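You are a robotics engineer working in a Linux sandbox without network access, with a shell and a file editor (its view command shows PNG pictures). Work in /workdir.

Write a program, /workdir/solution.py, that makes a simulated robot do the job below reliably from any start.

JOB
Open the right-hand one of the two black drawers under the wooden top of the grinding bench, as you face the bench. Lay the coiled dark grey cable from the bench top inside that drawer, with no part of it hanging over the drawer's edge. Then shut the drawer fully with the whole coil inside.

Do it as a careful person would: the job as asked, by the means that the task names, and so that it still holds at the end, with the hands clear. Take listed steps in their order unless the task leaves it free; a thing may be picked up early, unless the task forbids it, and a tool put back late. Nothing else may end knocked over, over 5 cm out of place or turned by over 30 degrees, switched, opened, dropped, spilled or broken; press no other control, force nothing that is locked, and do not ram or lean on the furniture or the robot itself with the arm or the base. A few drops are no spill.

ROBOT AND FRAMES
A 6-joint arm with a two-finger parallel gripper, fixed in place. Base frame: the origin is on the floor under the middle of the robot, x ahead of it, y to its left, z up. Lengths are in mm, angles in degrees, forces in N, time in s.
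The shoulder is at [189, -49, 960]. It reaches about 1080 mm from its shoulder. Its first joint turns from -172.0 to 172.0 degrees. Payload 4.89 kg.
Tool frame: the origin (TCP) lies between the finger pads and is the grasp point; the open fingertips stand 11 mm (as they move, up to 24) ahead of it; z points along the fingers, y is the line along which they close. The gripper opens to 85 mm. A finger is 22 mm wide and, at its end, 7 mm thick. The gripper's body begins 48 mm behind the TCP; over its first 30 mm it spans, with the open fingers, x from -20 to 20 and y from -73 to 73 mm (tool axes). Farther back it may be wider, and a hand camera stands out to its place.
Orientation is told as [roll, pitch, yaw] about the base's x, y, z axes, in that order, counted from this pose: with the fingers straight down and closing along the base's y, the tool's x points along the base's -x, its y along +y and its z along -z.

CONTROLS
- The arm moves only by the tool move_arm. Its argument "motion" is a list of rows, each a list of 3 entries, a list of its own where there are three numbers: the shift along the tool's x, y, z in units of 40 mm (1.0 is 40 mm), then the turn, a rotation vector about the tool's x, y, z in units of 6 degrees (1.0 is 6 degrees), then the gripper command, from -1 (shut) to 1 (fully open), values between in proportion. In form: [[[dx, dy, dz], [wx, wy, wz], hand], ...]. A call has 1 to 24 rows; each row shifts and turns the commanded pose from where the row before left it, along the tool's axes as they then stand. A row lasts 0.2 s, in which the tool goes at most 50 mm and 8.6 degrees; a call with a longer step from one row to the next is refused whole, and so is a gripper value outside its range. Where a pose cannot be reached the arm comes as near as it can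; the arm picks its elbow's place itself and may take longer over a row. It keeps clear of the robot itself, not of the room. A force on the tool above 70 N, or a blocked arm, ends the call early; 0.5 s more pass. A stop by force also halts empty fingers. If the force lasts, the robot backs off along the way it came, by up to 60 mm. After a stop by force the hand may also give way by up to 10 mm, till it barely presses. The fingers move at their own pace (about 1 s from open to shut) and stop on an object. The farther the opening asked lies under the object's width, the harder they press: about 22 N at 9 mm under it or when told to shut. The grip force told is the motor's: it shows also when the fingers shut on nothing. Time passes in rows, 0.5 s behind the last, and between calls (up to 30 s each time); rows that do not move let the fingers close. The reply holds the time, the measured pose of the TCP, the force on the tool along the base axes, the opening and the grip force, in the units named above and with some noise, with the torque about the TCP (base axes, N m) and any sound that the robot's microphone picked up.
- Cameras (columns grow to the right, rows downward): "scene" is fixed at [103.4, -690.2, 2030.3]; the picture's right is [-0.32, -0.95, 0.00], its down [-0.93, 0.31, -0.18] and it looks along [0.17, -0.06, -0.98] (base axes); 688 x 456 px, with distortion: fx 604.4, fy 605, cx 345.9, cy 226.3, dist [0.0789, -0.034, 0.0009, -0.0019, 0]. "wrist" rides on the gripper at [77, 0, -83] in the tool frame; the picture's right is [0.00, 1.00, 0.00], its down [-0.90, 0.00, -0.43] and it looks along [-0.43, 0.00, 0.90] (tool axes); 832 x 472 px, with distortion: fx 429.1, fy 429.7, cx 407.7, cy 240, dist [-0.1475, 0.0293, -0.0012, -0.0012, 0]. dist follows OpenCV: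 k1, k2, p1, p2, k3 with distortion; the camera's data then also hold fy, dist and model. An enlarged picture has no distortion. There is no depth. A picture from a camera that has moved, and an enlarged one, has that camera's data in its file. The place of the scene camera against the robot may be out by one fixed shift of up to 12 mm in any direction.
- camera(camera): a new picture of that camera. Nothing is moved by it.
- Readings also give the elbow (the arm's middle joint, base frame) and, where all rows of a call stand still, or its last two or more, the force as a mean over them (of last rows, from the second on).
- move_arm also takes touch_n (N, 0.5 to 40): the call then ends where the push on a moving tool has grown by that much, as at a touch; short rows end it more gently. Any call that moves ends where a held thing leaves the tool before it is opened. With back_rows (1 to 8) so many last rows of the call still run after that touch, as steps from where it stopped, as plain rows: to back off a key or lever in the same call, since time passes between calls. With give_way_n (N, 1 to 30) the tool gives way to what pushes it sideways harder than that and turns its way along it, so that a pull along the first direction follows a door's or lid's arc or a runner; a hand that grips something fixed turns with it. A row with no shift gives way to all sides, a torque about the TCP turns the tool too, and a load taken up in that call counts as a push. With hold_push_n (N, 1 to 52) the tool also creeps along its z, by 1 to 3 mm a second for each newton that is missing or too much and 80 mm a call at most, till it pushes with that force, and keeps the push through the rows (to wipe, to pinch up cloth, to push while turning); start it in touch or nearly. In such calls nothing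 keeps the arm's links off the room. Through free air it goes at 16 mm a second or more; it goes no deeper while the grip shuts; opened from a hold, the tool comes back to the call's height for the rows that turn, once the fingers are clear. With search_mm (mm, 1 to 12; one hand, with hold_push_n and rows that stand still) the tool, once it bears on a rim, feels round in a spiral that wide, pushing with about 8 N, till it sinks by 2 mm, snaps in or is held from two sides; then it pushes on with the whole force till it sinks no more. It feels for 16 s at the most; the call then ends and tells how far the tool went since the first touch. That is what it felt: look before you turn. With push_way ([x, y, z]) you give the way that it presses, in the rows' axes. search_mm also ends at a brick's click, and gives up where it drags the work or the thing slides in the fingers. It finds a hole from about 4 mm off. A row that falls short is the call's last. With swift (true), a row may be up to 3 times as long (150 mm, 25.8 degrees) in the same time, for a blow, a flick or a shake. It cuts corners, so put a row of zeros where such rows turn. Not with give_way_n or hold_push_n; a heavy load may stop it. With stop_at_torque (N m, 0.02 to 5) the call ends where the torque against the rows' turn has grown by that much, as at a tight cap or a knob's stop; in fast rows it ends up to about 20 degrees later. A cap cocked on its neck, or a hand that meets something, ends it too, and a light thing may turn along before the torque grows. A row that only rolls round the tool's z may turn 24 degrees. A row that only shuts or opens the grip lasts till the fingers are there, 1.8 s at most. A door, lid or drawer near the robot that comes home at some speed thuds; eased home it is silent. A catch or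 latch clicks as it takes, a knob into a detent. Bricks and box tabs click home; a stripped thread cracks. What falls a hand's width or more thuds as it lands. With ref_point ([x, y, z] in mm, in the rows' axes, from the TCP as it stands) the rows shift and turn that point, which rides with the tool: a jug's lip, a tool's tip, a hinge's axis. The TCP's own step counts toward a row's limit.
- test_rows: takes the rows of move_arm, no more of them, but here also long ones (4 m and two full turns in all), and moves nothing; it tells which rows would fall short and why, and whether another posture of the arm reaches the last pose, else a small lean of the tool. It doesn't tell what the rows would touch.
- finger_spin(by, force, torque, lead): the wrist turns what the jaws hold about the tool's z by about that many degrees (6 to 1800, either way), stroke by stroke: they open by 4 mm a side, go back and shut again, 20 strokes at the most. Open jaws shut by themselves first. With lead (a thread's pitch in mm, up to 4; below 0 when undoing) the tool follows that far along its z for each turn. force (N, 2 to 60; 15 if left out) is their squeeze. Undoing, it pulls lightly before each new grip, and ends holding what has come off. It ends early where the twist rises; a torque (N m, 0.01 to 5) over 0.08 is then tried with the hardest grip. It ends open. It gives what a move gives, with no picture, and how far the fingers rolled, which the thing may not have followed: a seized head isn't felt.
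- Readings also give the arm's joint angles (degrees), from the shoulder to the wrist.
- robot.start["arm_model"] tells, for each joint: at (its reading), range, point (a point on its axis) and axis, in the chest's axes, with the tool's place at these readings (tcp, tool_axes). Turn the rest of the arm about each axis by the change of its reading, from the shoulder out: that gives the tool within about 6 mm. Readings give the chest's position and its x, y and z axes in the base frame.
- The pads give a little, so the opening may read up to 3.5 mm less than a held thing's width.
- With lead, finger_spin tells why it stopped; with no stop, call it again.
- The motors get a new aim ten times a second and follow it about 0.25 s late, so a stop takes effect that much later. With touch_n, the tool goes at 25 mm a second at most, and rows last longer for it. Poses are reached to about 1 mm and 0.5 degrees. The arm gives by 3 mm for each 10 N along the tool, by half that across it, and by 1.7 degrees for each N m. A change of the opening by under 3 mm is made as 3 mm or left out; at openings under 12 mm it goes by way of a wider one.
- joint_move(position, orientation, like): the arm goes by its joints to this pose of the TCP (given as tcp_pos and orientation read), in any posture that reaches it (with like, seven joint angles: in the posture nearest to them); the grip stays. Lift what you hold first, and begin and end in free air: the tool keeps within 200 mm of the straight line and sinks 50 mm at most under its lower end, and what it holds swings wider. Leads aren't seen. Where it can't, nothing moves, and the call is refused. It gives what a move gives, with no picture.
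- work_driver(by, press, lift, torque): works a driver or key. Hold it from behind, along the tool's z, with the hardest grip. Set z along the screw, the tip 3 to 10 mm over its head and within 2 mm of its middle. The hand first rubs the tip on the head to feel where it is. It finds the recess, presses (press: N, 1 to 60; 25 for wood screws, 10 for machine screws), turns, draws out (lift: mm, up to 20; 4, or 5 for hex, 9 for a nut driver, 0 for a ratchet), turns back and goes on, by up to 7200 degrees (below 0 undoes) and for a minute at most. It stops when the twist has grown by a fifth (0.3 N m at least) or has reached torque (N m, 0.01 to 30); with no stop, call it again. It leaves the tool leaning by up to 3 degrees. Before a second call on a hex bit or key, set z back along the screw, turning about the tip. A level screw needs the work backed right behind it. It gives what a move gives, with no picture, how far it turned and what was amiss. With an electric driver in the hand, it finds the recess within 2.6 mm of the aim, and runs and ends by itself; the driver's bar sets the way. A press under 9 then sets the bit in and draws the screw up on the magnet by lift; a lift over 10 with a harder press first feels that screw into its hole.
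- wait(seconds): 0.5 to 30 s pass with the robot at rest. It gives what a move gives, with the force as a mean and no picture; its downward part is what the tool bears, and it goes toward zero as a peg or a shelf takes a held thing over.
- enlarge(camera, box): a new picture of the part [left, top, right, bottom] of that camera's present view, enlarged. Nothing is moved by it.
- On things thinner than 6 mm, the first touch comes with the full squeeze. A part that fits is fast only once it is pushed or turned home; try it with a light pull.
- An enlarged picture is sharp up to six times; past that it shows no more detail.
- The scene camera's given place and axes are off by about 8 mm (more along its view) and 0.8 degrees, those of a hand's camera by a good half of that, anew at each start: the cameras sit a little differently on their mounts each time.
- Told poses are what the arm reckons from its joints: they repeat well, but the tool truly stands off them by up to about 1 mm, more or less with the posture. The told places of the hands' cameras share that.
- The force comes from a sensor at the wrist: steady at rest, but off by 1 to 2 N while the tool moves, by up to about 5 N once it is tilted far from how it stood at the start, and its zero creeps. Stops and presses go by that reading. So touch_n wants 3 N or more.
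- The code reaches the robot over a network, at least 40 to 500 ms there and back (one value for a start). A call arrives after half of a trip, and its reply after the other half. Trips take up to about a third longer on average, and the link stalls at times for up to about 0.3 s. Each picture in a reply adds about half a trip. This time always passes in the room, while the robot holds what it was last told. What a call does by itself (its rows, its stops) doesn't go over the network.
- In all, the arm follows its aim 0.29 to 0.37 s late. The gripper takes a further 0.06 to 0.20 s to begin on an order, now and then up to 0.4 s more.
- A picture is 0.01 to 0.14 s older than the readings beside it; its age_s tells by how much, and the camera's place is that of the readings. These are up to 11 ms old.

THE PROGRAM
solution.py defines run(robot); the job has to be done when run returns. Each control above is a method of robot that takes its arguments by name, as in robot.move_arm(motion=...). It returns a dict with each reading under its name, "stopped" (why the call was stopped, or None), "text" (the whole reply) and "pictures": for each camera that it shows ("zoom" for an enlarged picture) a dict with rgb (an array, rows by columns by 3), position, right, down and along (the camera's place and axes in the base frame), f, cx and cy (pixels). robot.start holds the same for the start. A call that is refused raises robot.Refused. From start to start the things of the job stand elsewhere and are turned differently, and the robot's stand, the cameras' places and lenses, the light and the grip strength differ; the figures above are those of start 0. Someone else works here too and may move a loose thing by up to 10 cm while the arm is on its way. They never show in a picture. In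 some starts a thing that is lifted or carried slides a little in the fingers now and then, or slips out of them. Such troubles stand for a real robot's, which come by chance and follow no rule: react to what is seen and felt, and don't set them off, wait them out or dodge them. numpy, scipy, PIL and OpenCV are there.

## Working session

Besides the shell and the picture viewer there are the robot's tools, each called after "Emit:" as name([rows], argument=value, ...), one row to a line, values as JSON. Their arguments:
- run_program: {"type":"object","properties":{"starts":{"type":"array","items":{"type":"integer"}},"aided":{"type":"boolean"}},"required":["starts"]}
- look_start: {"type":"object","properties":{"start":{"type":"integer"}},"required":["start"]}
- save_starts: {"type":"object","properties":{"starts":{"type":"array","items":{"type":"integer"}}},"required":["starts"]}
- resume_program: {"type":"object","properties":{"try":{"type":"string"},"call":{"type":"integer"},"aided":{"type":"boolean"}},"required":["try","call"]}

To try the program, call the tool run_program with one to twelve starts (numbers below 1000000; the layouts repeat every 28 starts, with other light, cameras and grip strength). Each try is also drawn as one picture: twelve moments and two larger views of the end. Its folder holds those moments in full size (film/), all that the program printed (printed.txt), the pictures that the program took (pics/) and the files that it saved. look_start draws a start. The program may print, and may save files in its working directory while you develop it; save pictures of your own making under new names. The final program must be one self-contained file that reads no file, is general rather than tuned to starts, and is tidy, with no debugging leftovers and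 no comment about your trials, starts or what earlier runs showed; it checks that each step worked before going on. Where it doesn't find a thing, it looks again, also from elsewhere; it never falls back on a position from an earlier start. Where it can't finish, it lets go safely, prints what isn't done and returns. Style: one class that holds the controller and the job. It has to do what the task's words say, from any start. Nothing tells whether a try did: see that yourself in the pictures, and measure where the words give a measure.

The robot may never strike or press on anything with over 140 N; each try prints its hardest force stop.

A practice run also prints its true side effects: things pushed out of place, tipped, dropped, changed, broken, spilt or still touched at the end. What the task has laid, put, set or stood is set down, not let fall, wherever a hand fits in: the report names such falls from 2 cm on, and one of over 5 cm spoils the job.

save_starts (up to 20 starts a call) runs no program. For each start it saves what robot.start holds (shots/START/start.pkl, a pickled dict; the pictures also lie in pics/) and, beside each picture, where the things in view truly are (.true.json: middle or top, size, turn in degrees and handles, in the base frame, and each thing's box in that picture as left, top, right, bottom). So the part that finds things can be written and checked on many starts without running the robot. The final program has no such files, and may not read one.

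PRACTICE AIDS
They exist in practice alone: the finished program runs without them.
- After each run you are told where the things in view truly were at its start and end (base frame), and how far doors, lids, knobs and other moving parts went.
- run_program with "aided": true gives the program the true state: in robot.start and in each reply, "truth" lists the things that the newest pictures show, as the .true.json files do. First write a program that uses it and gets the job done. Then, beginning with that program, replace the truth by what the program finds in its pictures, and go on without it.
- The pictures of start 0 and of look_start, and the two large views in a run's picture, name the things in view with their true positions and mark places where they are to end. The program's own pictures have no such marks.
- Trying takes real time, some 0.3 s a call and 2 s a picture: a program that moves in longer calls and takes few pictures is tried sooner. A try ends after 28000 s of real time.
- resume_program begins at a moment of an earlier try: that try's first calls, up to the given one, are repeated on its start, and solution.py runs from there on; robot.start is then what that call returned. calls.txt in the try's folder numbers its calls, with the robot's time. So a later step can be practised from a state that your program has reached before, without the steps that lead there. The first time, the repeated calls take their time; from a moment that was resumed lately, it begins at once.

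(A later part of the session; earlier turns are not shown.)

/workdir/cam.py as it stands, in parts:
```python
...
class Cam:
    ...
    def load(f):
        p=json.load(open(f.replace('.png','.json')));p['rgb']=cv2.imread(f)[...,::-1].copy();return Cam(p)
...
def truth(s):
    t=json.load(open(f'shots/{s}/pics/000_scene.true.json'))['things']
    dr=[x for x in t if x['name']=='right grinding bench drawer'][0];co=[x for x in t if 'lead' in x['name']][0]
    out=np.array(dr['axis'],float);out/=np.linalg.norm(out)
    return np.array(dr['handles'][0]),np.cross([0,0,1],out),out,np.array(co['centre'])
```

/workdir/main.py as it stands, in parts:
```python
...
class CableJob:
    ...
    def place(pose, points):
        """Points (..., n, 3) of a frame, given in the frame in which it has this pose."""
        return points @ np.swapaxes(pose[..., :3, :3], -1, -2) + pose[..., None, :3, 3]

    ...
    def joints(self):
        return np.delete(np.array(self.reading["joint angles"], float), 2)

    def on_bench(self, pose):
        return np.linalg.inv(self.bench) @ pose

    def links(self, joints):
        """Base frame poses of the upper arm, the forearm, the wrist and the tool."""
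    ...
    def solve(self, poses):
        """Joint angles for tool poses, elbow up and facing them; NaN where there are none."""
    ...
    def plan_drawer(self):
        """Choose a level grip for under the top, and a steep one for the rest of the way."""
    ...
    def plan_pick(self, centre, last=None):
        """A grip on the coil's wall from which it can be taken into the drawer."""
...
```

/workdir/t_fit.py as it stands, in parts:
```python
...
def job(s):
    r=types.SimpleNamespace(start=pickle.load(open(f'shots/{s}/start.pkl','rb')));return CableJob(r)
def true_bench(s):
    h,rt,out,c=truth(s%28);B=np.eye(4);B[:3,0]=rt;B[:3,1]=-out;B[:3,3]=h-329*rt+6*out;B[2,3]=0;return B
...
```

```bash
cd /workdir && sed -n 420,1200p main.py
```

```text
                 @ self.FINGERS_DOWN @ self.turn(Z, roll) @ np.linalg.inv(self.camera_mount))
        cost = np.linalg.norm(np.multiply(offsets, [[1], [1.3], [1.3]]), axis=0) + np.abs(roll) / 15
        cost[(self.clearance(self.solve(poses), self.WIDE_OPEN) < 28) | (y < 0)] = np.inf
        if self.gap < self.WIDE_OPEN:
            self.set_gap(self.WIDE_OPEN)
        for best in np.argsort(cost)[:4]:
            if np.isfinite(cost[best]) and self.go_to(poses[best]):
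                return self.look()
        raise RuntimeError("the hand camera cannot be brought to a place to look from")

    # ------------------------------------------------------------------ finding the bench

    def outline(self):
        """Points on the bench's edges, each with the way to its brighter side; top first."""
        def edge(start, end, count, bright):
            return np.hstack([np.linspace(start, end, count), np.tile(bright, (count, 1))])

        edges = [edge((-740, 0, 860), (740, 0, 860), 50, (0, 0.8, 0.6))]
        edges += [edge((750 * s, 20, 900), (750 * s, 380, 900), 12, (-s, 0, 0)) for s in (-1, 1)]
        edges += [edge((-630, 55, 235), (630, 55, 235), 30, (0, 1.5, 0)),
                  edge((-630, 45, 730), (630, 45, 730), 16, (0, -0.8, -0.6))]
        edges += [edge((670 * leg + 20 * s, 65, 300), (670 * leg + 20 * s, 65, 700), 4, (s, 0, 0))
                  for leg in (-1, 1) for s in (-1, 1)]
        return np.hsplit(np.vstack(edges), 2)

    def bench_frames(self, guesses):
        """Bench frames for rows of (heading, offset along the edge, distance of the edge)."""
        return self.turn(Z, guesses[..., 0]) @ self.shift(guesses[..., 1], guesses[..., 2])

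    def bench_match(self, views, guesses, width):
        """How well each guess lays the bench's outline on the edges that the views show."""
        frames, (points, bright) = self.bench_frames(guesses), self.outline()
        if width < 6:
            points, bright = points[points[:, Z] > 850], bright[points[:, Z] > 850]
        surface = self.combinations(np.linspace(-680, 680, 9), (50, 200, 500), (self.TOP,)).T
        match = 0
        for view in views:
            contrast = (self.sample(view, view.tone, points + width * bright, frames)
                        - self.sample(view, view.tone, points - width * bright, frames))
            eye = (np.linalg.inv(frames) @ view.pose)[:, None, :3, 3]
            rise = (self.TOP_UNDERSIDE - points[:, Z]) / (eye[..., Z] - points[:, Z])
            hidden = (points[:, Z] < 850) & (points[:, Y] + (eye[..., Y] - points[:, Y]) * rise
                                             > -width)
            soft = 0.5 if width > 6 else 2.5
            match = match + np.nansum(np.tanh(contrast / soft) * ~hidden, -1)
            if width > 6:
                match -= np.nansum(self.sample(view, view.foreign, surface, frames), -1)
        return match

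    def refine_bench(self, views, guesses, widths):
        """Climb from each guess to a better one; gives the best and its match."""
        moves = self.combinations((-0.06, -0.03, 0, 0.03, 0.06), (-3, -1, 0, 1, 3),
                                  (-0.8, -0.4, 0, 0.4, 0.8)).T
        for width in widths:
            near = guesses[:, None] + moves * width
            match = self.bench_match(views, near.reshape(-1, 3), width).reshape(len(near), -1)
            guesses = near[np.arange(len(near)), match.argmax(1)]
        self.bench_guess = guesses[match.max(1).argmax()]
        self.bench = self.bench_frames(self.bench_guess)
        return match.max()

    def search_bench(self, views):
        """Find the bench anywhere round the robot; gives how well it matches."""
        spots = self.combinations(np.arange(-900, 901, 90), np.arange(200, 1050, 35)).T
        starts = []
        for heading in np.arange(0, 360, 4):
            guesses = np.column_stack([np.full(len(spots), heading), spots])
            match = self.bench_match(views, guesses, 32)
            starts += [(match[best], *guesses[best]) for best in np.argsort(-match)[:5]]
        guesses = np.array(sorted(starts, reverse=True))[:30, 1:]
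        return self.refine_bench(views, guesses, (30, 20, 14, 10))

    def handle_match(self, view, xs, ys, zs):
        """How much a bright bar on black shows at each place of a grid, as (y, z, x)."""
        places = np.stack(np.meshgrid(ys, zs, xs, indexing="ij"), -1)[..., [2, 0, 1]]
        across = np.cross(places - self.on_bench(view.pose)[:3, 3], [1, 0, 0])
        across /= np.linalg.norm(across, axis=-1, keepdims=True)
        bar = np.mean([self.sample(view, view.light, places + across * off)
                       for off in (-4, -2, 0, 2, 4)], 0)
        ground = np.maximum(*(self.sample(view, view.light, places + across * off)
                              for off in (-12, 12)))
        return np.nan_to_num(np.clip(bar - ground, -0.3, 1.0))

    def find_handle(self, views):
        """The middle of the right-hand handle's bar, from views of unlike height, or None."""
        xs, ys, zs = (middle + np.arange(-reach, reach + 0.1, step) for middle, reach, step
                      in zip(self.HANDLE, (140, 24, 24), (2.0, 1.0, 1.0)))
        match = np.array([self.handle_match(view, xs, ys, zs) for view in views])
        bars = ndimage.uniform_filter1d(match, 40, axis=-1)
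        prior = np.hypot.outer(ys - self.HANDLE[Y], zs - self.HANDLE[Z])[..., None] ** 2 / 2500
        y, z, x = np.unravel_index((bars.mean(0) - prior).argmax(), bars.shape[1:])
        x = ndimage.uniform_filter1d(match[:, y, z].mean(0), 60, mode="constant").argmax()
        if bars[:, y, z, x].min() < 0.15 or abs(xs[x] - self.HANDLE[X]) > 45:
            return None
        return np.array([xs[x], ys[y], zs[z]])

    def bar_depth(self, view):
        """The y at which a view shows the bar of the nearly shut drawer, or None."""
        ys = self.handle[Y] + np.arange(-60, 15, 0.5)
        match = self.handle_match(view, self.handle[X] + np.arange(-40, 41, 2.0), ys,
                                  self.handle[Z:]).mean((1, 2))
        return ys[match.argmax()] if match.max() > 0.15 else None

    def drawer_travel(self, view):
        """How far a view from above shows the drawer's black front drawn out, or None."""
        travels = np.arange(40, 420, 2.0)
        eye = self.on_bench(view.pose)[:3, 3]
        face = self.handle[Y] + self.DRAWER[0, 0, Y] - travels
        height = self.handle[Z] + np.where(eye[Y] < face, *self.DRAWER[0, :, Z])
        xs = self.handle[X] + np.r_[-310:-90:12, 100:320:12]
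        edge = np.stack(np.broadcast_arrays(xs, face[:, None], height[:, None]), -1)
        contrast = (self.sample(view, view.light, edge - [0, 6, 0])
                    - self.sample(view, view.light, edge + [0, 6, 0]))
        match = np.nansum(np.tanh(contrast), 1)
        return travels[match.argmax()] if match.max() > 8 else None

    # ------------------------------------------------------------------ finding the coil

    def ring_search(self, view, image, low, high, height, contrast):
        """The best ring centre in a level rectangle, and how much of a ring shows there."""
        step, rim = 3.0, 30
        xs, ys = (np.arange(a - rim * step, b + rim * step, step) for a, b in zip(low, high))
        plan = self.sample(view, image, np.stack(np.broadcast_arrays(xs, ys[:, None], height), -1))
        plan = cv2.blur(plan, (3, 3))

        def moved(offset):
            x, y = np.rint(offset[:2] / step).astype(int) + rim
            return plan[y:y + len(ys) - 2 * rim, x:x + len(xs) - 2 * rim]

        match = np.mean([np.nan_to_num(contrast(*(moved(way * r) for r in (28, self.RING, 84))))
                         for way in self.ring(1.0, 32)], 0)
        match = cv2.blur(match, (3, 3))
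        y, x = np.unravel_index(match.argmax(), match.shape)
        return np.array([xs[x + rim], ys[y + rim], height]), match[y, x]

    def coil_on_top(self, view):
        """The centre of the dark ring on the wood, or None."""
        centre, match = self.ring_search(
            view, view.light, (-self.HALF_WIDTH, -20), (self.HALF_WIDTH, self.DEPTH),
            self.TOP + self.WALL,
            lambda inner, wall, outer: np.clip((np.fmin(inner, outer) - wall) / 0.6, -1, 1))
        if match < 0.4:
            return None
        ways, radii = self.ring(1.0, 72), np.arange(25.0, 90.0)
        for _ in range(3):
            light = self.sample(view, view.light, centre + ways[:, None] * radii[:, None])
            rise = np.nan_to_num(light[:, 4:] - light[:, :-4])
            inner, outer = rise[:, :30].argmin(1), 30 + rise[:, 30:].argmax(1)
            sharp = (rise[:, :30].min(1) < -0.2) & (rise[:, 30:].max(1) > 0.2)
            middle = (radii[inner + 2] + radii[outer + 2]) / 2 - self.RING
            weight = sharp / (1 + (middle / 6) ** 2)
            if sharp.sum() > 20:
                centre[:2] += np.linalg.lstsq(ways[:, :2] * weight[:, None], middle * weight,
                                              rcond=None)[0]
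        return centre

    def coil_in_drawer(self, view):
        """The centre of the grey ring lying on the drawer's black floor, or None."""
        inside = self.handle[:2] - [0, self.travel]
        low = inside + [self.DRAWER[1, 1, X] + 60, self.DRAWER[0, 1, Y] + 55]
        high = np.array([inside[X] + self.DRAWER[2, 0, X] - 60, 110])
        centre, match = self.ring_search(
            view, view.light + 4 * view.green, low, high, self.drawer_floor() + self.WALL,
            lambda inner, wall, outer: np.clip((wall - np.fmax(inner, outer)) / 0.2, -0.5, 1))
        return centre if match > 0.3 else None

    def drawer_floor(self):
        return self.handle[Z] + self.DRAWER[3, 1, Z]

    def map_things(self, coil):
        """Carve the space over the top: what any view shows in front of bare wood is free."""
        xs, ys, zs = (np.arange(low, high, self.VOXEL) + self.VOXEL / 2 for low, high in (
            (-self.HALF_WIDTH, self.HALF_WIDTH), (0, self.DEPTH), (self.TOP, self.TOP + 320)))
        cells = np.stack(np.meshgrid(xs, ys, zs, indexing="ij"), -1)
        seen = np.array([self.sample(view, view.foreign, cells) for view in self.top_views])
        eye = self.on_bench(self.top_views[-1].pose)[:3, 3]
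        with np.errstate(divide="ignore", invalid="ignore"):
            behind = eye + (cells - eye) * ((coil[Z] - eye[Z]) / (cells[..., Z:] - eye[Z]))
        seen[-1][np.linalg.norm(behind - coil, axis=-1) < self.RING + 30] = 0
        taken = (seen > 0.1).any(0) & ~(seen < 0.1).any(0)
        taken[..., :2] |= seen[-1][..., :2] > 0.9
        taken = ndimage.binary_opening(taken, np.ones((2, 1, 1))) | ndimage.binary_opening(
            taken, np.ones((1, 2, 1)))
        parts, _ = ndimage.label(ndimage.binary_dilation(taken), np.ones((3, 3, 3)))
        taken &= np.isin(parts, parts[..., 0][taken[..., 0]])
        taken[0, -1, 0] = True
        self.room_on_top = (ndimage.distance_transform_edt(~taken) - 0.7) * self.VOXEL

    # ------------------------------------------------------------------ step 1: the survey

    def survey(self):
        """Find the bench and the handle of its right-hand drawer."""
        pictures = self.robot.start["pictures"]
        views = [self.develop(pictures["scene"], 35), self.develop(pictures["wrist"], 5)]
        self.search_bench(views)
        if not np.abs(self.solve(self.on_bench(self.aim)) - self.joints()).max() < 5:
            self.stand_up(self.place(self.bench, self.HANDLE[None])[0])
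        for attempt in range(4):
            side = (0, -150, 150, 0)[attempt]
            views.append(self.look_from([200 + side, -230, 1400], np.array([280, 90, 880])))
            self.search_bench(views)
            self.shut_view = [self.HANDLE[X] + side / 3, -290, 1100], self.HANDLE + [0, 0, 60]
            high = self.look_from(*self.shut_view, slack=50)
            self.refine_bench([views[-1], high], self.bench_guess[None], (20, 12, 8, 4, 3, 2))
            if self.find_handle([high]) is not None:
                self.top_views = [views[-1], high]
                low = self.look_from([self.HANDLE[X] + side / 3, -240, 870], self.HANDLE, slack=35)
                handle = self.find_handle([high, low])
                if handle is not None:
                    self.handle = handle
                    self.shut_depth = self.bar_depth(high)
                    return
            views.append(high)
        raise RuntimeError("the right-hand drawer's handle was not found")

    # ------------------------------------------------------------------ steps 2 and 4: the drawer

    def bar_pose(self, grip, travel, back=0.0):
        """The tool's pose for a grip (tilt, lean, side) on the bar, drawn back along itself."""
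        tilt, lean, side = grip
        return (self.shift(self.handle[X], self.handle[Y] - travel, self.handle[Z])
                @ self.turn(X, tilt) @ self.turn(Y, lean) @ self.turn(Z, 90 - 90 * side)
                @ self.FINGERS_DOWN @ self.shift(z=-self.BAR_BITE - back))

    def plan_drawer(self):
        """Choose a level grip for under the top, and a steep one for the rest of the way."""
        def room(grips, start, end, back=0.0, gap=self.BAR_GRIP[1]):
            travels = np.linspace(start, end, 6)
            poses = self.bar_pose(grips[..., None], travels, np.linspace(0, back, 6))
            return self.path_clearance(poses, gap, travels, touching=True)

        def room_at(grips, travel):
            return np.minimum(room(grips, travel, travel, self.HOVER, self.BAR_GAP), 14)

        leans, middle = (0, -15, 15, -30, 30), self.REGRIP_TRAVEL
        level = self.combinations((72, 78, 84), leans, (-1, 1))
        steep = self.combinations((45, 38, 32, 26, 55), leans, (-1, 1))
        level_room = np.minimum(room_at(level, 0), room(level, 0, middle))
        level_cost = np.abs(level[1]) / 5 + level[0] / 6 - level_room
        for full in self.FULL_TRAVELS:
            steep_room = np.minimum.reduce([room_at(steep, middle), room(steep, middle, full),
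                                            room_at(steep, full)])
            steep_cost = np.abs(steep[1]) / 5 + np.abs(steep[0] - 38) / 10 - steep_room
            cost = np.add.outer(level_cost, steep_cost)
            cost[~np.outer(level_room > 3, steep_room > 5)
                 | np.not_equal.outer(level[2], steep[2])] = np.inf
            for best in np.argsort(cost, axis=None)[:20]:
                i, j = np.unravel_index(best, cost.shape)
                swing = self.bar_pose(np.linspace(level[:, i], steep[:, j], 8).T, middle)
                if np.isfinite(cost[i, j]) and self.path_clearance(swing, 30, middle, True) > 3:
                    self.level_grip, self.steep_grip = level[:, i], steep[:, j]
                    self.full_travel = full
                    return
        raise RuntimeError("the arm cannot draw the drawer out from where it stands")

    def holds(self, widths):
        return widths[0] < self.reading["opening"] < widths[1]

    def yield_to_bar(self):
        """Take the bar's place from where it has pulled the hand, so that nothing is strained."""
        pulled = (self.on_bench(self.measured_pose()) - self.on_bench(self.aim))[:3, 3]
        self.handle += pulled * [1, 0, 1]

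    def grip_bar(self):
        self.holding = "handle"
        self.set_gap(0)
        if not self.holds(self.BAR_GRIP):
            raise RuntimeError("the fingers missed the handle")
        self.yield_to_bar()

    def take_bar(self, grip):
        self.gap = self.BAR_GAP
        if not self.go_to(self.bar_pose(grip, self.travel, self.HOVER)):
            raise RuntimeError("no clear way leads to the handle")
        self.holding = "handle"
        if not (self.move(self.bar_pose(grip, self.travel, 40))
                and self.move(self.bar_pose(grip, self.travel), step=5, touch_n=8)):
            raise RuntimeError("the hand met something on its way to the handle")
        self.grip_bar()

    def change_grip(self, old, new):
        """Swing the loosened hand round the bar and grip it anew."""
        self.set_gap(30)
        swing = self.bar_pose(np.linspace(old, new, 12)[1:].T, self.travel)
        if not self.follow(self.bench @ swing):
            raise RuntimeError("the hand was held up at the handle")
        self.grip_bar()

    def slide_drawer(self, grip, travel, **options):
        """Move the held drawer along its runners to this travel."""
        count = int(abs(travel - self.travel) / 100) + 2
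        for stop in np.linspace(self.travel, travel, count)[1:]:
            free = self.move(self.bar_pose(grip, stop), **{"step": 12, **options})
            if not self.holds(self.BAR_GRIP):
                raise RuntimeError("the handle slipped out of the fingers")
            here = self.on_bench(self.aim)[Y, 3]
            self.travel = self.bar_pose(grip, 0)[Y, 3] - here
            if not free:
                raise RuntimeError("the drawer does not run freely")
            self.yield_to_bar()

    def leave_bar(self):
        self.set_gap(self.BAR_GAP)
        self.move(self.on_bench(self.aim) @ self.shift(z=-self.HOVER), step=15)
        self.holding = None

    def look_into_drawer(self):
        """Look down on the open drawer, and take its travel from what shows."""
        middle = np.array([self.handle[X], self.handle[Y] + 30 - self.travel / 2, 800])
        view = self.look_from(middle + [0, -110, 430], middle - [0, 15, 0], slack=50)
        travel = self.drawer_travel(view)
        if travel is None or abs(travel - self.travel) > 10:
            self.travel = self.shut_gap() if travel is None else travel
        return view

    def shut_gap(self):
        """How far the drawer stands from shut, as seen from where it was first measured."""
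        depth = self.bar_depth(self.look_from(*self.shut_view, slack=50))
        if depth is None:
            raise RuntimeError("the handle cannot be seen")
        return max(self.shut_depth - depth, 0.0)

    def open_drawer(self):
        self.plan_drawer()
        if self.travel < self.REGRIP_TRAVEL:
            self.take_bar(self.level_grip)
            self.slide_drawer(self.level_grip, self.travel + 22, step=2, touch_n=40)
            self.slide_drawer(self.level_grip, self.REGRIP_TRAVEL)
            self.change_grip(self.level_grip, self.steep_grip)
        else:
            self.take_bar(self.steep_grip)
        self.slide_drawer(self.steep_grip, self.full_travel)
        self.leave_bar()
        self.look_into_drawer()
        if self.travel < self.LEAST_TRAVEL:
            raise RuntimeError("the drawer is not open far enough")

    def shut_drawer(self):
        if self.travel > self.REGRIP_TRAVEL:
            self.take_bar(self.steep_grip)
            self.slide_drawer(self.steep_grip, self.REGRIP_TRAVEL)
            self.change_grip(self.steep_grip, self.level_grip)
        else:
            self.take_bar(self.level_grip)
        if self.travel > 25:
            self.slide_drawer(self.level_grip, 25, step=5, touch_n=25)
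        self.move(self.bar_pose(self.level_grip, -18), step=2, touch_n=18)
        self.travel = 0.0
        self.leave_bar()
        self.travel = self.shut_gap()
        if self.travel > 3:
            raise RuntimeError(f"the drawer still stands {self.travel:.0f} mm open")

    # ------------------------------------------------------------------ step 3: the coil

    def wall_pose(self, grip, centre):
        """The tool's pose for a grip (bearing, side, tilt) on the wall of a coil lying flat."""
        bearing, side, tilt = grip
        sin, cos = np.sin(np.radians(np.abs(tilt))), np.cos(np.radians(tilt))
        bite = (self.WALL - 1.0 - 11.0 * sin) / cos
        return (self.shift(*centre) @ self.turn(Z, bearing) @ self.shift(y=self.RING)
                @ self.turn(Z, 90 - 90 * side) @ self.FINGERS_DOWN @ self.turn(Y, tilt)
                @ self.shift(z=bite - self.finger_reach(2 * self.WALL)))

    def raised(self, poses, heights):
        """Poses raised by these heights, and drawn back by half of the tool's tilt."""
        way = UP - poses[..., :3, 2]
        offsets = way[..., None, :] * (np.reshape(heights, (-1, 1)) / way[..., None, Z:])
        return self.shift(*np.moveaxis(offsets, -1, 0)) @ poses[..., None, :, :]

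    def coil_clearance(self, poses, grip, touching):
        """The least clearance of the held coil, level or sagging, along paths of poses."""
        rim = self.ring(self.RING, 20) - [0, self.RING, 0]
        rims = np.vstack([rim, self.place(self.turn(X, 14), rim)]) + [0, self.RING, 0]
        held = np.linalg.inv(self.wall_pose((0, *grip[1:]), (0, 0, 0)))
        points = self.place(poses @ held, rims)
        return (self.room_distance(points, self.travel, touching) - self.WALL - 3).min((-1, -2))

    def plan_setting_down(self, grip, lifted, centre):
        """The way from the lifted pose to over the drawer and the pose on its floor, or None."""
        front = self.handle[Y] + self.DRAWER[0, 1, Y] - self.travel
        bearing, x, y = self.combinations(np.arange(0, 360, 15), (-180, -90, 0, 90, 180),
                                          (-10, 0, 10))
        spots = (self.handle[X] + x, front / 2 + y, self.drawer_floor() + self.WALL)
        downs = self.wall_pose((bearing, *grip[1:]), spots)
        rises = np.linspace(0, self.CARRY_HEIGHT - downs[0, Z, 3], 9)
        shafts = self.shift(z=rises) @ downs[:, None]
        room = np.minimum(self.path_clearance(shafts, self.RELEASE_GAP, touching=True),
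                          self.coil_clearance(shafts, grip, True))
        rolls = self.solve(shafts[:, -1])[:, 5] - self.solve(lifted)[5]
        cost = (np.abs(rolls) / 25 + np.abs(spots[X] - centre[X]) / 60 + np.abs(x) / 200
                - np.minimum(room, 32))
        cost[~(room > 8)] = np.inf
        for best in np.argsort(cost)[:12]:
            if np.isfinite(cost[best]):
                way = self.line(lifted, shafts[best, -1], 24)
                if min(self.path_clearance(way, 2 * self.WALL),
                       self.coil_clearance(way, grip, False)) > 8:
                    return shafts[best, -1], downs[best]
        return None

    def plan_pick(self, centre, last=None):
        """A grip on the coil's wall from which it can be taken into the drawer."""
        grips = self.combinations(np.arange(0, 360, 12), (-1, 1), (0, 8, 16, 24, 32, 40, 48, 56))
        shafts = self.raised(self.wall_pose(grips, centre), np.linspace(0, self.HOVER, 5))
        room = self.path_clearance(shafts, self.WALL_GAP, touching=True)
        joints = self.solve(shafts[:, -1])
        cost = (grips[2] / 2 - np.minimum(room, 25) + np.abs(joints[:, 5]) / 40
                + np.maximum(25 - joints[:, 2], 0) / 2)
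        if last is not None:
            cost -= 8 * (grips.T == last).all(1)
        cost[~(room > 2)] = np.inf
        for best in np.argsort(cost)[:15]:
            if np.isfinite(cost[best]):
                grip, shaft = grips[:, best], shafts[best]
                drop = self.plan_setting_down(grip, shaft[-1], centre)
                if drop is not None:
                    return SimpleNamespace(grip=grip, centre=centre, low=shaft[0], high=shaft[-1],
                                           over_drawer=drop[0], in_drawer=drop[1])
        raise RuntimeError("no grip on the coil is in reach and clear of other things")

    def find_coil(self):
        """The coil's centre on the bench top, looked for from several places, or None."""
        for x, y, z, x_aim in ((self.handle[X] - 120, -40, 1330, self.handle[X] - 120),
                               (self.handle[X] + 50, -120, 1400, self.handle[X] + 50),
                               (-50, -120, 1400, -200)):
            view = self.look_from([x, y, z], np.array([x_aim, 260, self.TOP]))
            centre = self.coil_on_top(view)
            if centre is not None:
                self.top_views.append(view)
                return centre
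        return None

    def hover_over_coil(self, centre):
        """Bring the open fingers over the coil's wall, following it if it has been moved."""
        plan = None
        for _ in range(5):
            self.map_things(centre)
            plan = self.plan_pick(centre, plan and plan.grip)
            self.gap = self.WALL_GAP
            if not self.go_to(plan.high):
                raise RuntimeError("no clear way leads to the coil")
            view = self.look()
            centre = self.coil_on_top(view)
            if centre is None:
                raise RuntimeError("the coil is no longer where it was seen")
            if np.linalg.norm(centre - plan.centre) < 12:
                plan.low = self.wall_pose(plan.grip, centre)
                plan.centre = centre
                return plan
            self.top_views.append(view)
        raise RuntimeError("the coil does not stay in its place")

    def grip_coil(self, plan):
        """Feel for the top on both sides of the wall, grip the wall and check the hold."""
        lead = self.finger_reach(2 * self.WALL) - self.finger_reach(self.WALL_GAP)
        near, deep = self.raised(plan.low, [32, -lead - 7])
        self.move(near, step=20)
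        self.move(deep, step=3.5, touch_n=5)
        touched = self.on_bench(self.measured_pose())[Z, 3] - plan.low[Z, 3]
        if touched < 3:
            self.move(self.raised(plan.low, [max(touched + lead + 1.5, -3)])[0])
            self.set_gap(0)
            centre = self.coil_on_top(self.look()) if self.holds(self.WALL_GRIP) else None
            if centre is not None and np.linalg.norm(centre - plan.centre) < 15:
                self.holding = "coil"
                return
            self.set_gap(self.WALL_GAP)
        self.move(plan.high, step=15)
        raise RuntimeError("the fingers did not close round the coil's wall")

    def carry_coil(self, plan):
        """Lift the coil, take it over the drawer and lower it till it lies on the floor."""
        above = self.shift(z=125) @ plan.in_drawer
        for pose, step in ((plan.high, 18), (plan.over_drawer, 36), (above, 30)):
            if not (self.move(pose, step) and self.holds(self.WALL_GRIP)):
                raise RuntimeError("the coil slipped out of the fingers")
        self.set_coil_down(plan.in_drawer[Z, 3])
        if self.on_bench(self.aim)[Z, 3] > plan.in_drawer[Z, 3] + 25:
            raise RuntimeError("the coil did not get down to the drawer's floor")

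    def set_coil_down(self, height):
        """Lower the coil by touch to about this height of the TCP, let go and rise."""
        drop = self.on_bench(self.aim)[Z, 3] - height + 6
        self.move_by(-drop * UP, step=5, touch_n=10)
        self.set_gap(self.RELEASE_GAP)
        self.holding = None

    def stow_coil(self):
        centre = self.find_coil()
        if centre is None:
            raise RuntimeError("the coil was not found")
        plan = self.hover_over_coil(centre)
        self.grip_coil(plan)
        self.carry_coil(plan)
        self.move(plan.over_drawer, step=25)
        if self.coil_in_drawer(self.look_into_drawer()) is None:
            raise RuntimeError("the coil does not show in the drawer")

    # ------------------------------------------------------------------ the job

    def let_go(self):
        """Let go of whatever is held, without letting it fall, and draw the hand back."""
        if self.holding == "handle":
            self.leave_bar()

    def run(self):
        steps = [(self.survey, "find the drawer"), (self.open_drawer, "open the drawer"),
                 (self.stow_coil, "lay the coil in it"), (self.shut_drawer, "shut the drawer")]
        for number, (step, name) in enumerate(steps):
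            try:
                step()
            except (RuntimeError, self.robot.Refused) as trouble:
                print(f"Could not {name}: {trouble}.")
                self.let_go()
                print("Not done: " + ", ".join(name for _, name in steps[number:]) + ".")
                return
        print("The coil lies in the right-hand drawer, and the drawer is shut.")


def run(robot):
    CableJob(robot).run()
```

```bash
cd /workdir && cat t_fit.py cam.py dry.py mont.py; ls shots/0 shots/0/pics; python3 -c "
import json
d=json.load(open('shots/0/pics/000_scene.true.json')); print(json.dumps(d)[:3000])"
```

```text
import pickle,time,sys,types,numpy as np,cv2
from cam import truth
from main import CableJob
def job(s):
    r=types.SimpleNamespace(start=pickle.load(open(f'shots/{s}/start.pkl','rb')));return CableJob(r)
def true_bench(s):
    h,rt,out,c=truth(s%28);B=np.eye(4);B[:3,0]=rt;B[:3,1]=-out;B[:3,3]=h-329*rt+6*out;B[2,3]=0;return B
if __name__=='__main__':
    t=time.time();ims=[]
    for s in range(int(sys.argv[1]),100,int(sys.argv[2])):
        J=job(s);P=J.robot.start['pictures'];V=[J.develop(P['scene'],35),J.develop(P['wrist'],5)]
        m=J.search_bench(V);E=np.linalg.inv(true_bench(s))@J.bench;e=J.place(E,J.HANDLE[None])[0]-J.HANDLE;a=np.degrees(np.arctan2(E[1,0],E[0,0]))
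        if abs(a)>2 or abs(e[0])>40 or abs(e[1])>30 or m<35: print(s,'m %.0f ang %.1f'%(m,a),e[:2].round(),flush=True)
    print(time.time()-t)
import numpy as np, cv2, json, pickle
class Cam:
    def __init__(s,p):
        s.rgb=p['rgb'];s.pos=np.array(p['position'],float)
        R=np.array([p['right'],p['down'],p['along']],float);u,_,v=np.linalg.svd(R);s.R=u@v
        s.K=np.array([[p['f'],0,p['cx']],[0,p.get('fy',p['f']),p['cy']],[0,0,1.]]);s.dist=np.array(p.get('dist',np.zeros(5)),float)
    @staticmethod
    def load(f):
        p=json.load(open(f.replace('.png','.json')));p['rgb']=cv2.imread(f)[...,::-1].copy();return Cam(p)
    def project(s,P):
        q=(np.asarray(P,float)-s.pos)@s.R.T
        z=np.maximum(q[...,2],1e-6);x=q[...,0]/z;y=q[...,1]/z;r2=x*x+y*y;k1,k2,p1,p2,k3=s.dist
        bad=(q[...,2]<=1)|(r2>2.5);r2=np.minimum(r2,2.5)
        g=1+r2*(k1+r2*(k2+r2*k3))
        u=x*g+2*p1*x*y+p2*(r2+2*x*x);v=y*g+p1*(r2+2*y*y)+2*p2*x*y
        o=np.stack([u*s.K[0,0]+s.K[0,2],v*s.K[1,1]+s.K[1,2]],-1);o[bad]=-1e4
        return o
    def rays(s,uv):
        n=cv2.undistortPointsIter(np.asarray(uv,float).reshape(-1,1,2),s.K,s.dist,None,None,(3,30,1e-6)).reshape(-1,2)
        d=np.c_[n,np.ones(len(n))]@s.R;return d/np.linalg.norm(d,axis=1)[:,None]
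    def hit(s,uv,n,d):
        r=s.rays(uv);n=np.array(n,float);return s.pos+r*((d-s.pos@n)/(r@n))[:,None]
    def ortho(s,o,a,b,na,nb):
        P=np.array(o,float)+np.arange(na)[None,:,None]*np.array(a,float)+np.arange(nb)[:,None,None]*np.array(b,float)
        m=s.project(P).astype(np.float32)
        return cv2.remap(s.rgb,m[...,0],m[...,1],cv2.INTER_CUBIC)
def tri(cams,uvs):
    A=np.zeros((3,3));b=np.zeros(3)
    for c,u in zip(cams,uvs):
        d=c.rays([u])[0];M=np.eye(3)-np.outer(d,d);A+=M;b+=M@c.pos
    P=np.linalg.solve(A,b);return P,[np.round(c.project(P)-u,1) for c,u in zip(cams,uvs)]
def truth(s):
    t=json.load(open(f'shots/{s}/pics/000_scene.true.json'))['things']
    dr=[x for x in t if x['name']=='right grinding bench drawer'][0];co=[x for x in t if 'lead' in x['name']][0]
    out=np.array(dr['axis'],float);out/=np.linalg.norm(out)
    return np.array(dr['handles'][0]),np.cross([0,0,1],out),out,np.array(co['centre'])
import solution as S, numpy as np, pickle
class M:
    def __init__(s):
        s.start=pickle.load(open('shots/3/start.pkl','rb'));s.p=np.array([467.6,-479.2,881.9]);s.R=S.rot_of([0,0,-90]);s.start.update(s.rep())
    def rep(s):
        q=S.ik(s.p,s.R);assert np.isfinite(q).all(),s.p
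        return {**s.start,'tcp_pos':s.p.round(1).tolist(),'orientation':S.ori_of(s.R).round(1).tolist(),'joint angles':np.insert(q,2,0).round().tolist(),'truth':[]}
    def move_arm(s,motion,**k):
        for a,b,c in motion: s.p=s.p+s.R@a*40;s.R=s.R@S.Rot.from_rotvec(np.array(b)*6,degrees=True).as_matrix()
        return s.rep()
    def camera(s,**k): return s.rep()
    enlarge=wait=camera
import os;os.chdir('/workdir');m=M();os.chdir('/tmp');S.run(m)
import sys,cv2,numpy as np
out=sys.argv[1];cols=int(sys.argv[2]);w=int(sys.argv[3]);fs=sys.argv[4:]
ims=[]
for f in fs:
    im=cv2.imread(f);h=int(w*472/832)
    s=min(w/im.shape[1],h/im.shape[0]);im=cv2.resize(im,None,fx=s,fy=s,interpolation=cv2.INTER_AREA if s<1 else cv2.INTER_CUBIC)
    c=np.zeros((h,w,3),np.uint8);c[:min(h,im.shape[0]),:min(w,im.shape[1])]=im[:h,:w]
    cv2.putText(c,f.replace('runs/','').replace('pics/','')[-30:],(3,14),0,.45,(0,255,255),1);ims.append(c)
while len(ims)%cols: ims.append(np.zeros_like(ims[0]))
cv2.imwrite(out,np.vstack([np.hstack(ims[i:i+cols]) for i in range(0,len(ims),cols)]))
shots/0:
pics
start.pkl

shots/0/pics:
000_scene.json
000_scene.png
000_scene.true.json
000_wrist.json
000_wrist.png
000_wrist.true.json
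{"time_s": 0.0, "things": [{"name": "right grinding bench drawer", "centre": [431.0, -967.0, 778.0], "handles": [[302.0, -838.0, 798.0]], "moves": "slides", "axis": [-0.71, 0.71, 0.0], "now": 0.0, "shut_open": [0.0, 415.0], "box": [364, 219, 390, 233]}, {"name": "coiled grey lead", "centre": [399.0, -870.0, 911.0], "size": [154.0, 154.0, 28.0], "yaw": -107.0, "tilt": 0, "foot_top_z": [897.0, 925.0], "box": [343, 128, 421, 197]}]}
```

```bash
cd /workdir && cat > t_plan.py <<'E'
import sys,time,numpy as np
from t_fit import job,true_bench
from cam import truth
np.set_printoptions(suppress=True,precision=1,linewidth=150)
for s in range(int(sys.argv[1]),28,int(sys.argv[2])):
    J=job(s);J.bench=true_bench(s);t=time.time()
    ik=J.solve(J.on_bench(J.aim))-J.joints()
    fk=(J.links(J.joints())[-1]-J.aim)[:3,3]
    line=f'{s} ikerr {np.abs(ik).max():.1f} fk {np.linalg.norm(fk):.1f} base {J.place(np.linalg.inv(J.bench),J.shoulder[None])[0][:2].round()}'
    try:
        J.plan_drawer();line+=f' level {J.level_grip} steep {J.steep_grip} full {J.full_travel} ({time.time()-t:.1f}s)'
        J.travel=J.full_travel
        c=J.place(np.linalg.inv(J.bench),truth(s)[3][None])[0];c[2]=911
        J.room_on_top=np.full((150,65,32),300.)
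        t=time.time();line+=f' coil {c[:2].round()}'
        p=J.plan_pick(c);line+=f' grip {p.grip} drop {p.in_drawer[:3,3].round()} ({time.time()-t:.1f}s)'
    except RuntimeError as e: line+=' FAIL '+str(e)
    print(line,flush=True)
E
(timeout 500 python3 t_plan.py 0 2 > /tmp/a.txt 2>&1 & timeout 500 python3 t_plan.py 1 2 > /tmp/b.txt 2>&1; wait); cat /tmp/a.txt /tmp/b.txt | sort -n
```

```text
0 ikerr 0.0 fk 0.3 base [ -92. -758.] level [78.  0. -1.] steep [ 32. -30.  -1.] full 295.0 (0.1s) coil [283.  97.] grip [120.  -1.   8.] drop [ 273. -126.  774.] (0.2s)
1 ikerr 0.1 fk 0.6 base [-440. -300.] level [78.  0. -1.] steep [55.  0. -1.] full 295.0 (0.0s) coil [175. 410.] grip [108.  -1.   8.] drop [ 183. -126.  774.] (0.2s)
2 ikerr 0.0 fk 0.4 base [ 442. -657.] level [ 72. -15.   1.] steep [ 32. -15.   1.] full 295.0 (0.0s) coil [232. 281.] grip [144.  -1.  16.] drop [ 282. -140.  774.] (0.2s)
3 ikerr 0.1 fk 0.3 base [   0. -640.] level [78.  0.  1.] steep [55.  0.  1.] full 295.0 (0.0s) coil [191. 292.] grip [132.  -1.  16.] drop [ 183. -108.  774.] (0.2s)
4 ikerr 0.0 fk 0.4 base [ 160. -800.] level [78.  0.  1.] steep [55.  0.  1.] full 295.0 (0.1s) coil [157.  67.] grip [252.  -1.   0.] drop [203. -89. 772.] (0.2s)
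5 ikerr 0.1 fk 0.4 base [ 440. -800.] level [78.  0. -1.] steep [38.  0. -1.] full 295.0 (0.1s) coil [280. 111.] grip [192.  -1.   0.] drop [ 281. -132.  772.] (0.2s)
6 ikerr 0.1 fk 0.5 base [ 260. -700.] level [72.  0.  1.] steep [26.  0.  1.] full 295.0 (0.0s) coil [282. 263.] grip [132.  -1.  16.] drop [ 273. -108.  774.] (0.2s)
7 ikerr 0.1 fk 0.6 base [ -93. -707.] level [78.  0.  1.] steep [ 32. -30.   1.] full 255.0 (0.1s) coil [114.  58.] grip [240.  -1.   0.] drop [ 191. -121.  772.] (0.2s)
8 ikerr 0.1 fk 0.7 base [ 100. -640.] level [78. 15.  1.] steep [38.  0.  1.] full 295.0 (0.0s) coil [239. 277.] grip [144.  -1.   8.] drop [ 192. -133.  774.] (0.2s)
9 ikerr 0.1 fk 0.6 base [ -42. -707.] level [78.  0.  1.] steep [ 26. -15.   1.] full 275.0 (0.1s) coil [244. 130.] grip [216.  -1.   0.] drop [ 191. -132.  772.] (0.2s)
10 ikerr 0.1 fk 0.6 base [ -42. -708.] level [78.  0.  1.] steep [ 26. -15.   1.] full 275.0 (0.1s) coil [125. 230.] grip [132.  -1.  16.] drop [ 184. -104.  774.] (0.2s)
11 ikerr 0.1 fk 0.5 base [  43. -558.] level [78.  0.  1.] steep [55.  0.  1.] full 295.0 (0.0s) coil [277. 303.] grip [216.  -1.   0.] drop [ 281. -142.  772.] (0.2s)
12 ikerr 0.0 fk 0.2 base [ 308. -608.] FAIL the arm cannot draw the drawer out from where it stands
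13 ikerr 0.1 fk 0.8 base [ -43. -758.] level [78.  0. -1.] steep [ 32. -15.  -1.] full 295.0 (0.1s) coil [166. 201.] grip [132.  -1.  24.] drop [183. -96. 775.] (0.2s)
14 ikerr 0.0 fk 0.4 base [ -93. -707.] level [78.  0.  1.] steep [ 32. -30.   1.] full 255.0 (0.1s) coil [172. 149.] grip [204.  -1.   0.] drop [ 191. -121.  772.] (0.2s)
15 ikerr 0.0 fk 0.3 base [ 408. -607.] level [ 72. -30.   1.] steep [ 32. -30.   1.] full 295.0 (0.0s) coil [222. 273.] grip [228.  -1.   0.] drop [293. -89. 772.] (0.2s)
16 ikerr 0.1 fk 0.5 base [-440. -600.] level [78.  0.  1.] steep [55.  0.  1.] full 295.0 (0.0s) coil [ 34. 327.] grip [84. -1. 32.] drop [182. -99. 774.] (0.1s)
17 ikerr 0.1 fk 0.7 base [  10. -750.] level [78.  0.  1.] steep [55.  0.  1.] full 295.0 (0.1s) coil [169. 132.] grip [216.  -1.   0.] drop [203. -89. 772.] (0.2s)
18 ikerr 0.0 fk 0.4 base [ 408. -808.] level [78.  0. -1.] steep [38.  0. -1.] full 295.0 (0.1s) coil [386.  80.] grip [228.  -1.   0.] drop [383. -89. 772.] (0.2s)
19 ikerr 0.0 fk 0.3 base [ -93. -758.] level [78.  0. -1.] steep [ 32. -30.  -1.] full 295.0 (0.1s) coil [226. 100.] grip [168.  -1.   0.] drop [ 191. -142.  772.] (0.2s)
20 ikerr 0.1 fk 0.8 base [ 143. -558.] level [72. 15.  1.] steep [38. 15.  1.] full 295.0 (0.0s) coil [298. 440.] grip [108.  -1.  24.] drop [273. -96. 775.] (0.2s)
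21 ikerr 0.0 fk 0.3 base [ -42. -658.] FAIL the arm cannot draw the drawer out from where it stands
22 ikerr 0.0 fk 0.4 base [ -42. -707.] level [78.  0.  1.] steep [ 26. -15.   1.] full 275.0 (0.1s) coil [314.  65.] grip [60.  1.  0.] drop [281. -76. 772.] (0.2s)
23 ikerr 0.1 fk 0.4 base [ 150. -590.] level [72. 30.  1.] steep [38. 15.  1.] full 295.0 (0.0s) coil [257. 394.] grip [132.  -1.  24.] drop [273. -96. 775.] (0.2s)
24 ikerr 0.1 fk 0.8 base [  58. -758.] level [78.  0.  1.] steep [32.  0.  1.] full 295.0 (0.1s) coil [257. 177.] grip [132.  -1.  16.] drop [ 183. -108.  774.] (0.2s)
25 ikerr 0.1 fk 0.3 base [-490. -450.] level [78.  0.  1.] steep [55.  0.  1.] full 295.0 (0.0s) coil [ 60. 339.] grip [96. -1. 16.] drop [ 184. -114.  774.] (0.1s)
26 ikerr 0.1 fk 0.5 base [ -93. -708.] level [78.  0.  1.] steep [ 32. -30.   1.] full 255.0 (0.1s) coil [261. 167.] grip [132.  -1.  16.] drop [ 294. -103.  774.] (0.2s)
27 ikerr 0.0 fk 0.6 base [ -92. -708.] level [78.  0.  1.] steep [ 32. -30.   1.] full 255.0 (0.1s) coil [286.  52.] grip [60.  1.  0.] drop [281. -66. 772.] (0.2s)
```

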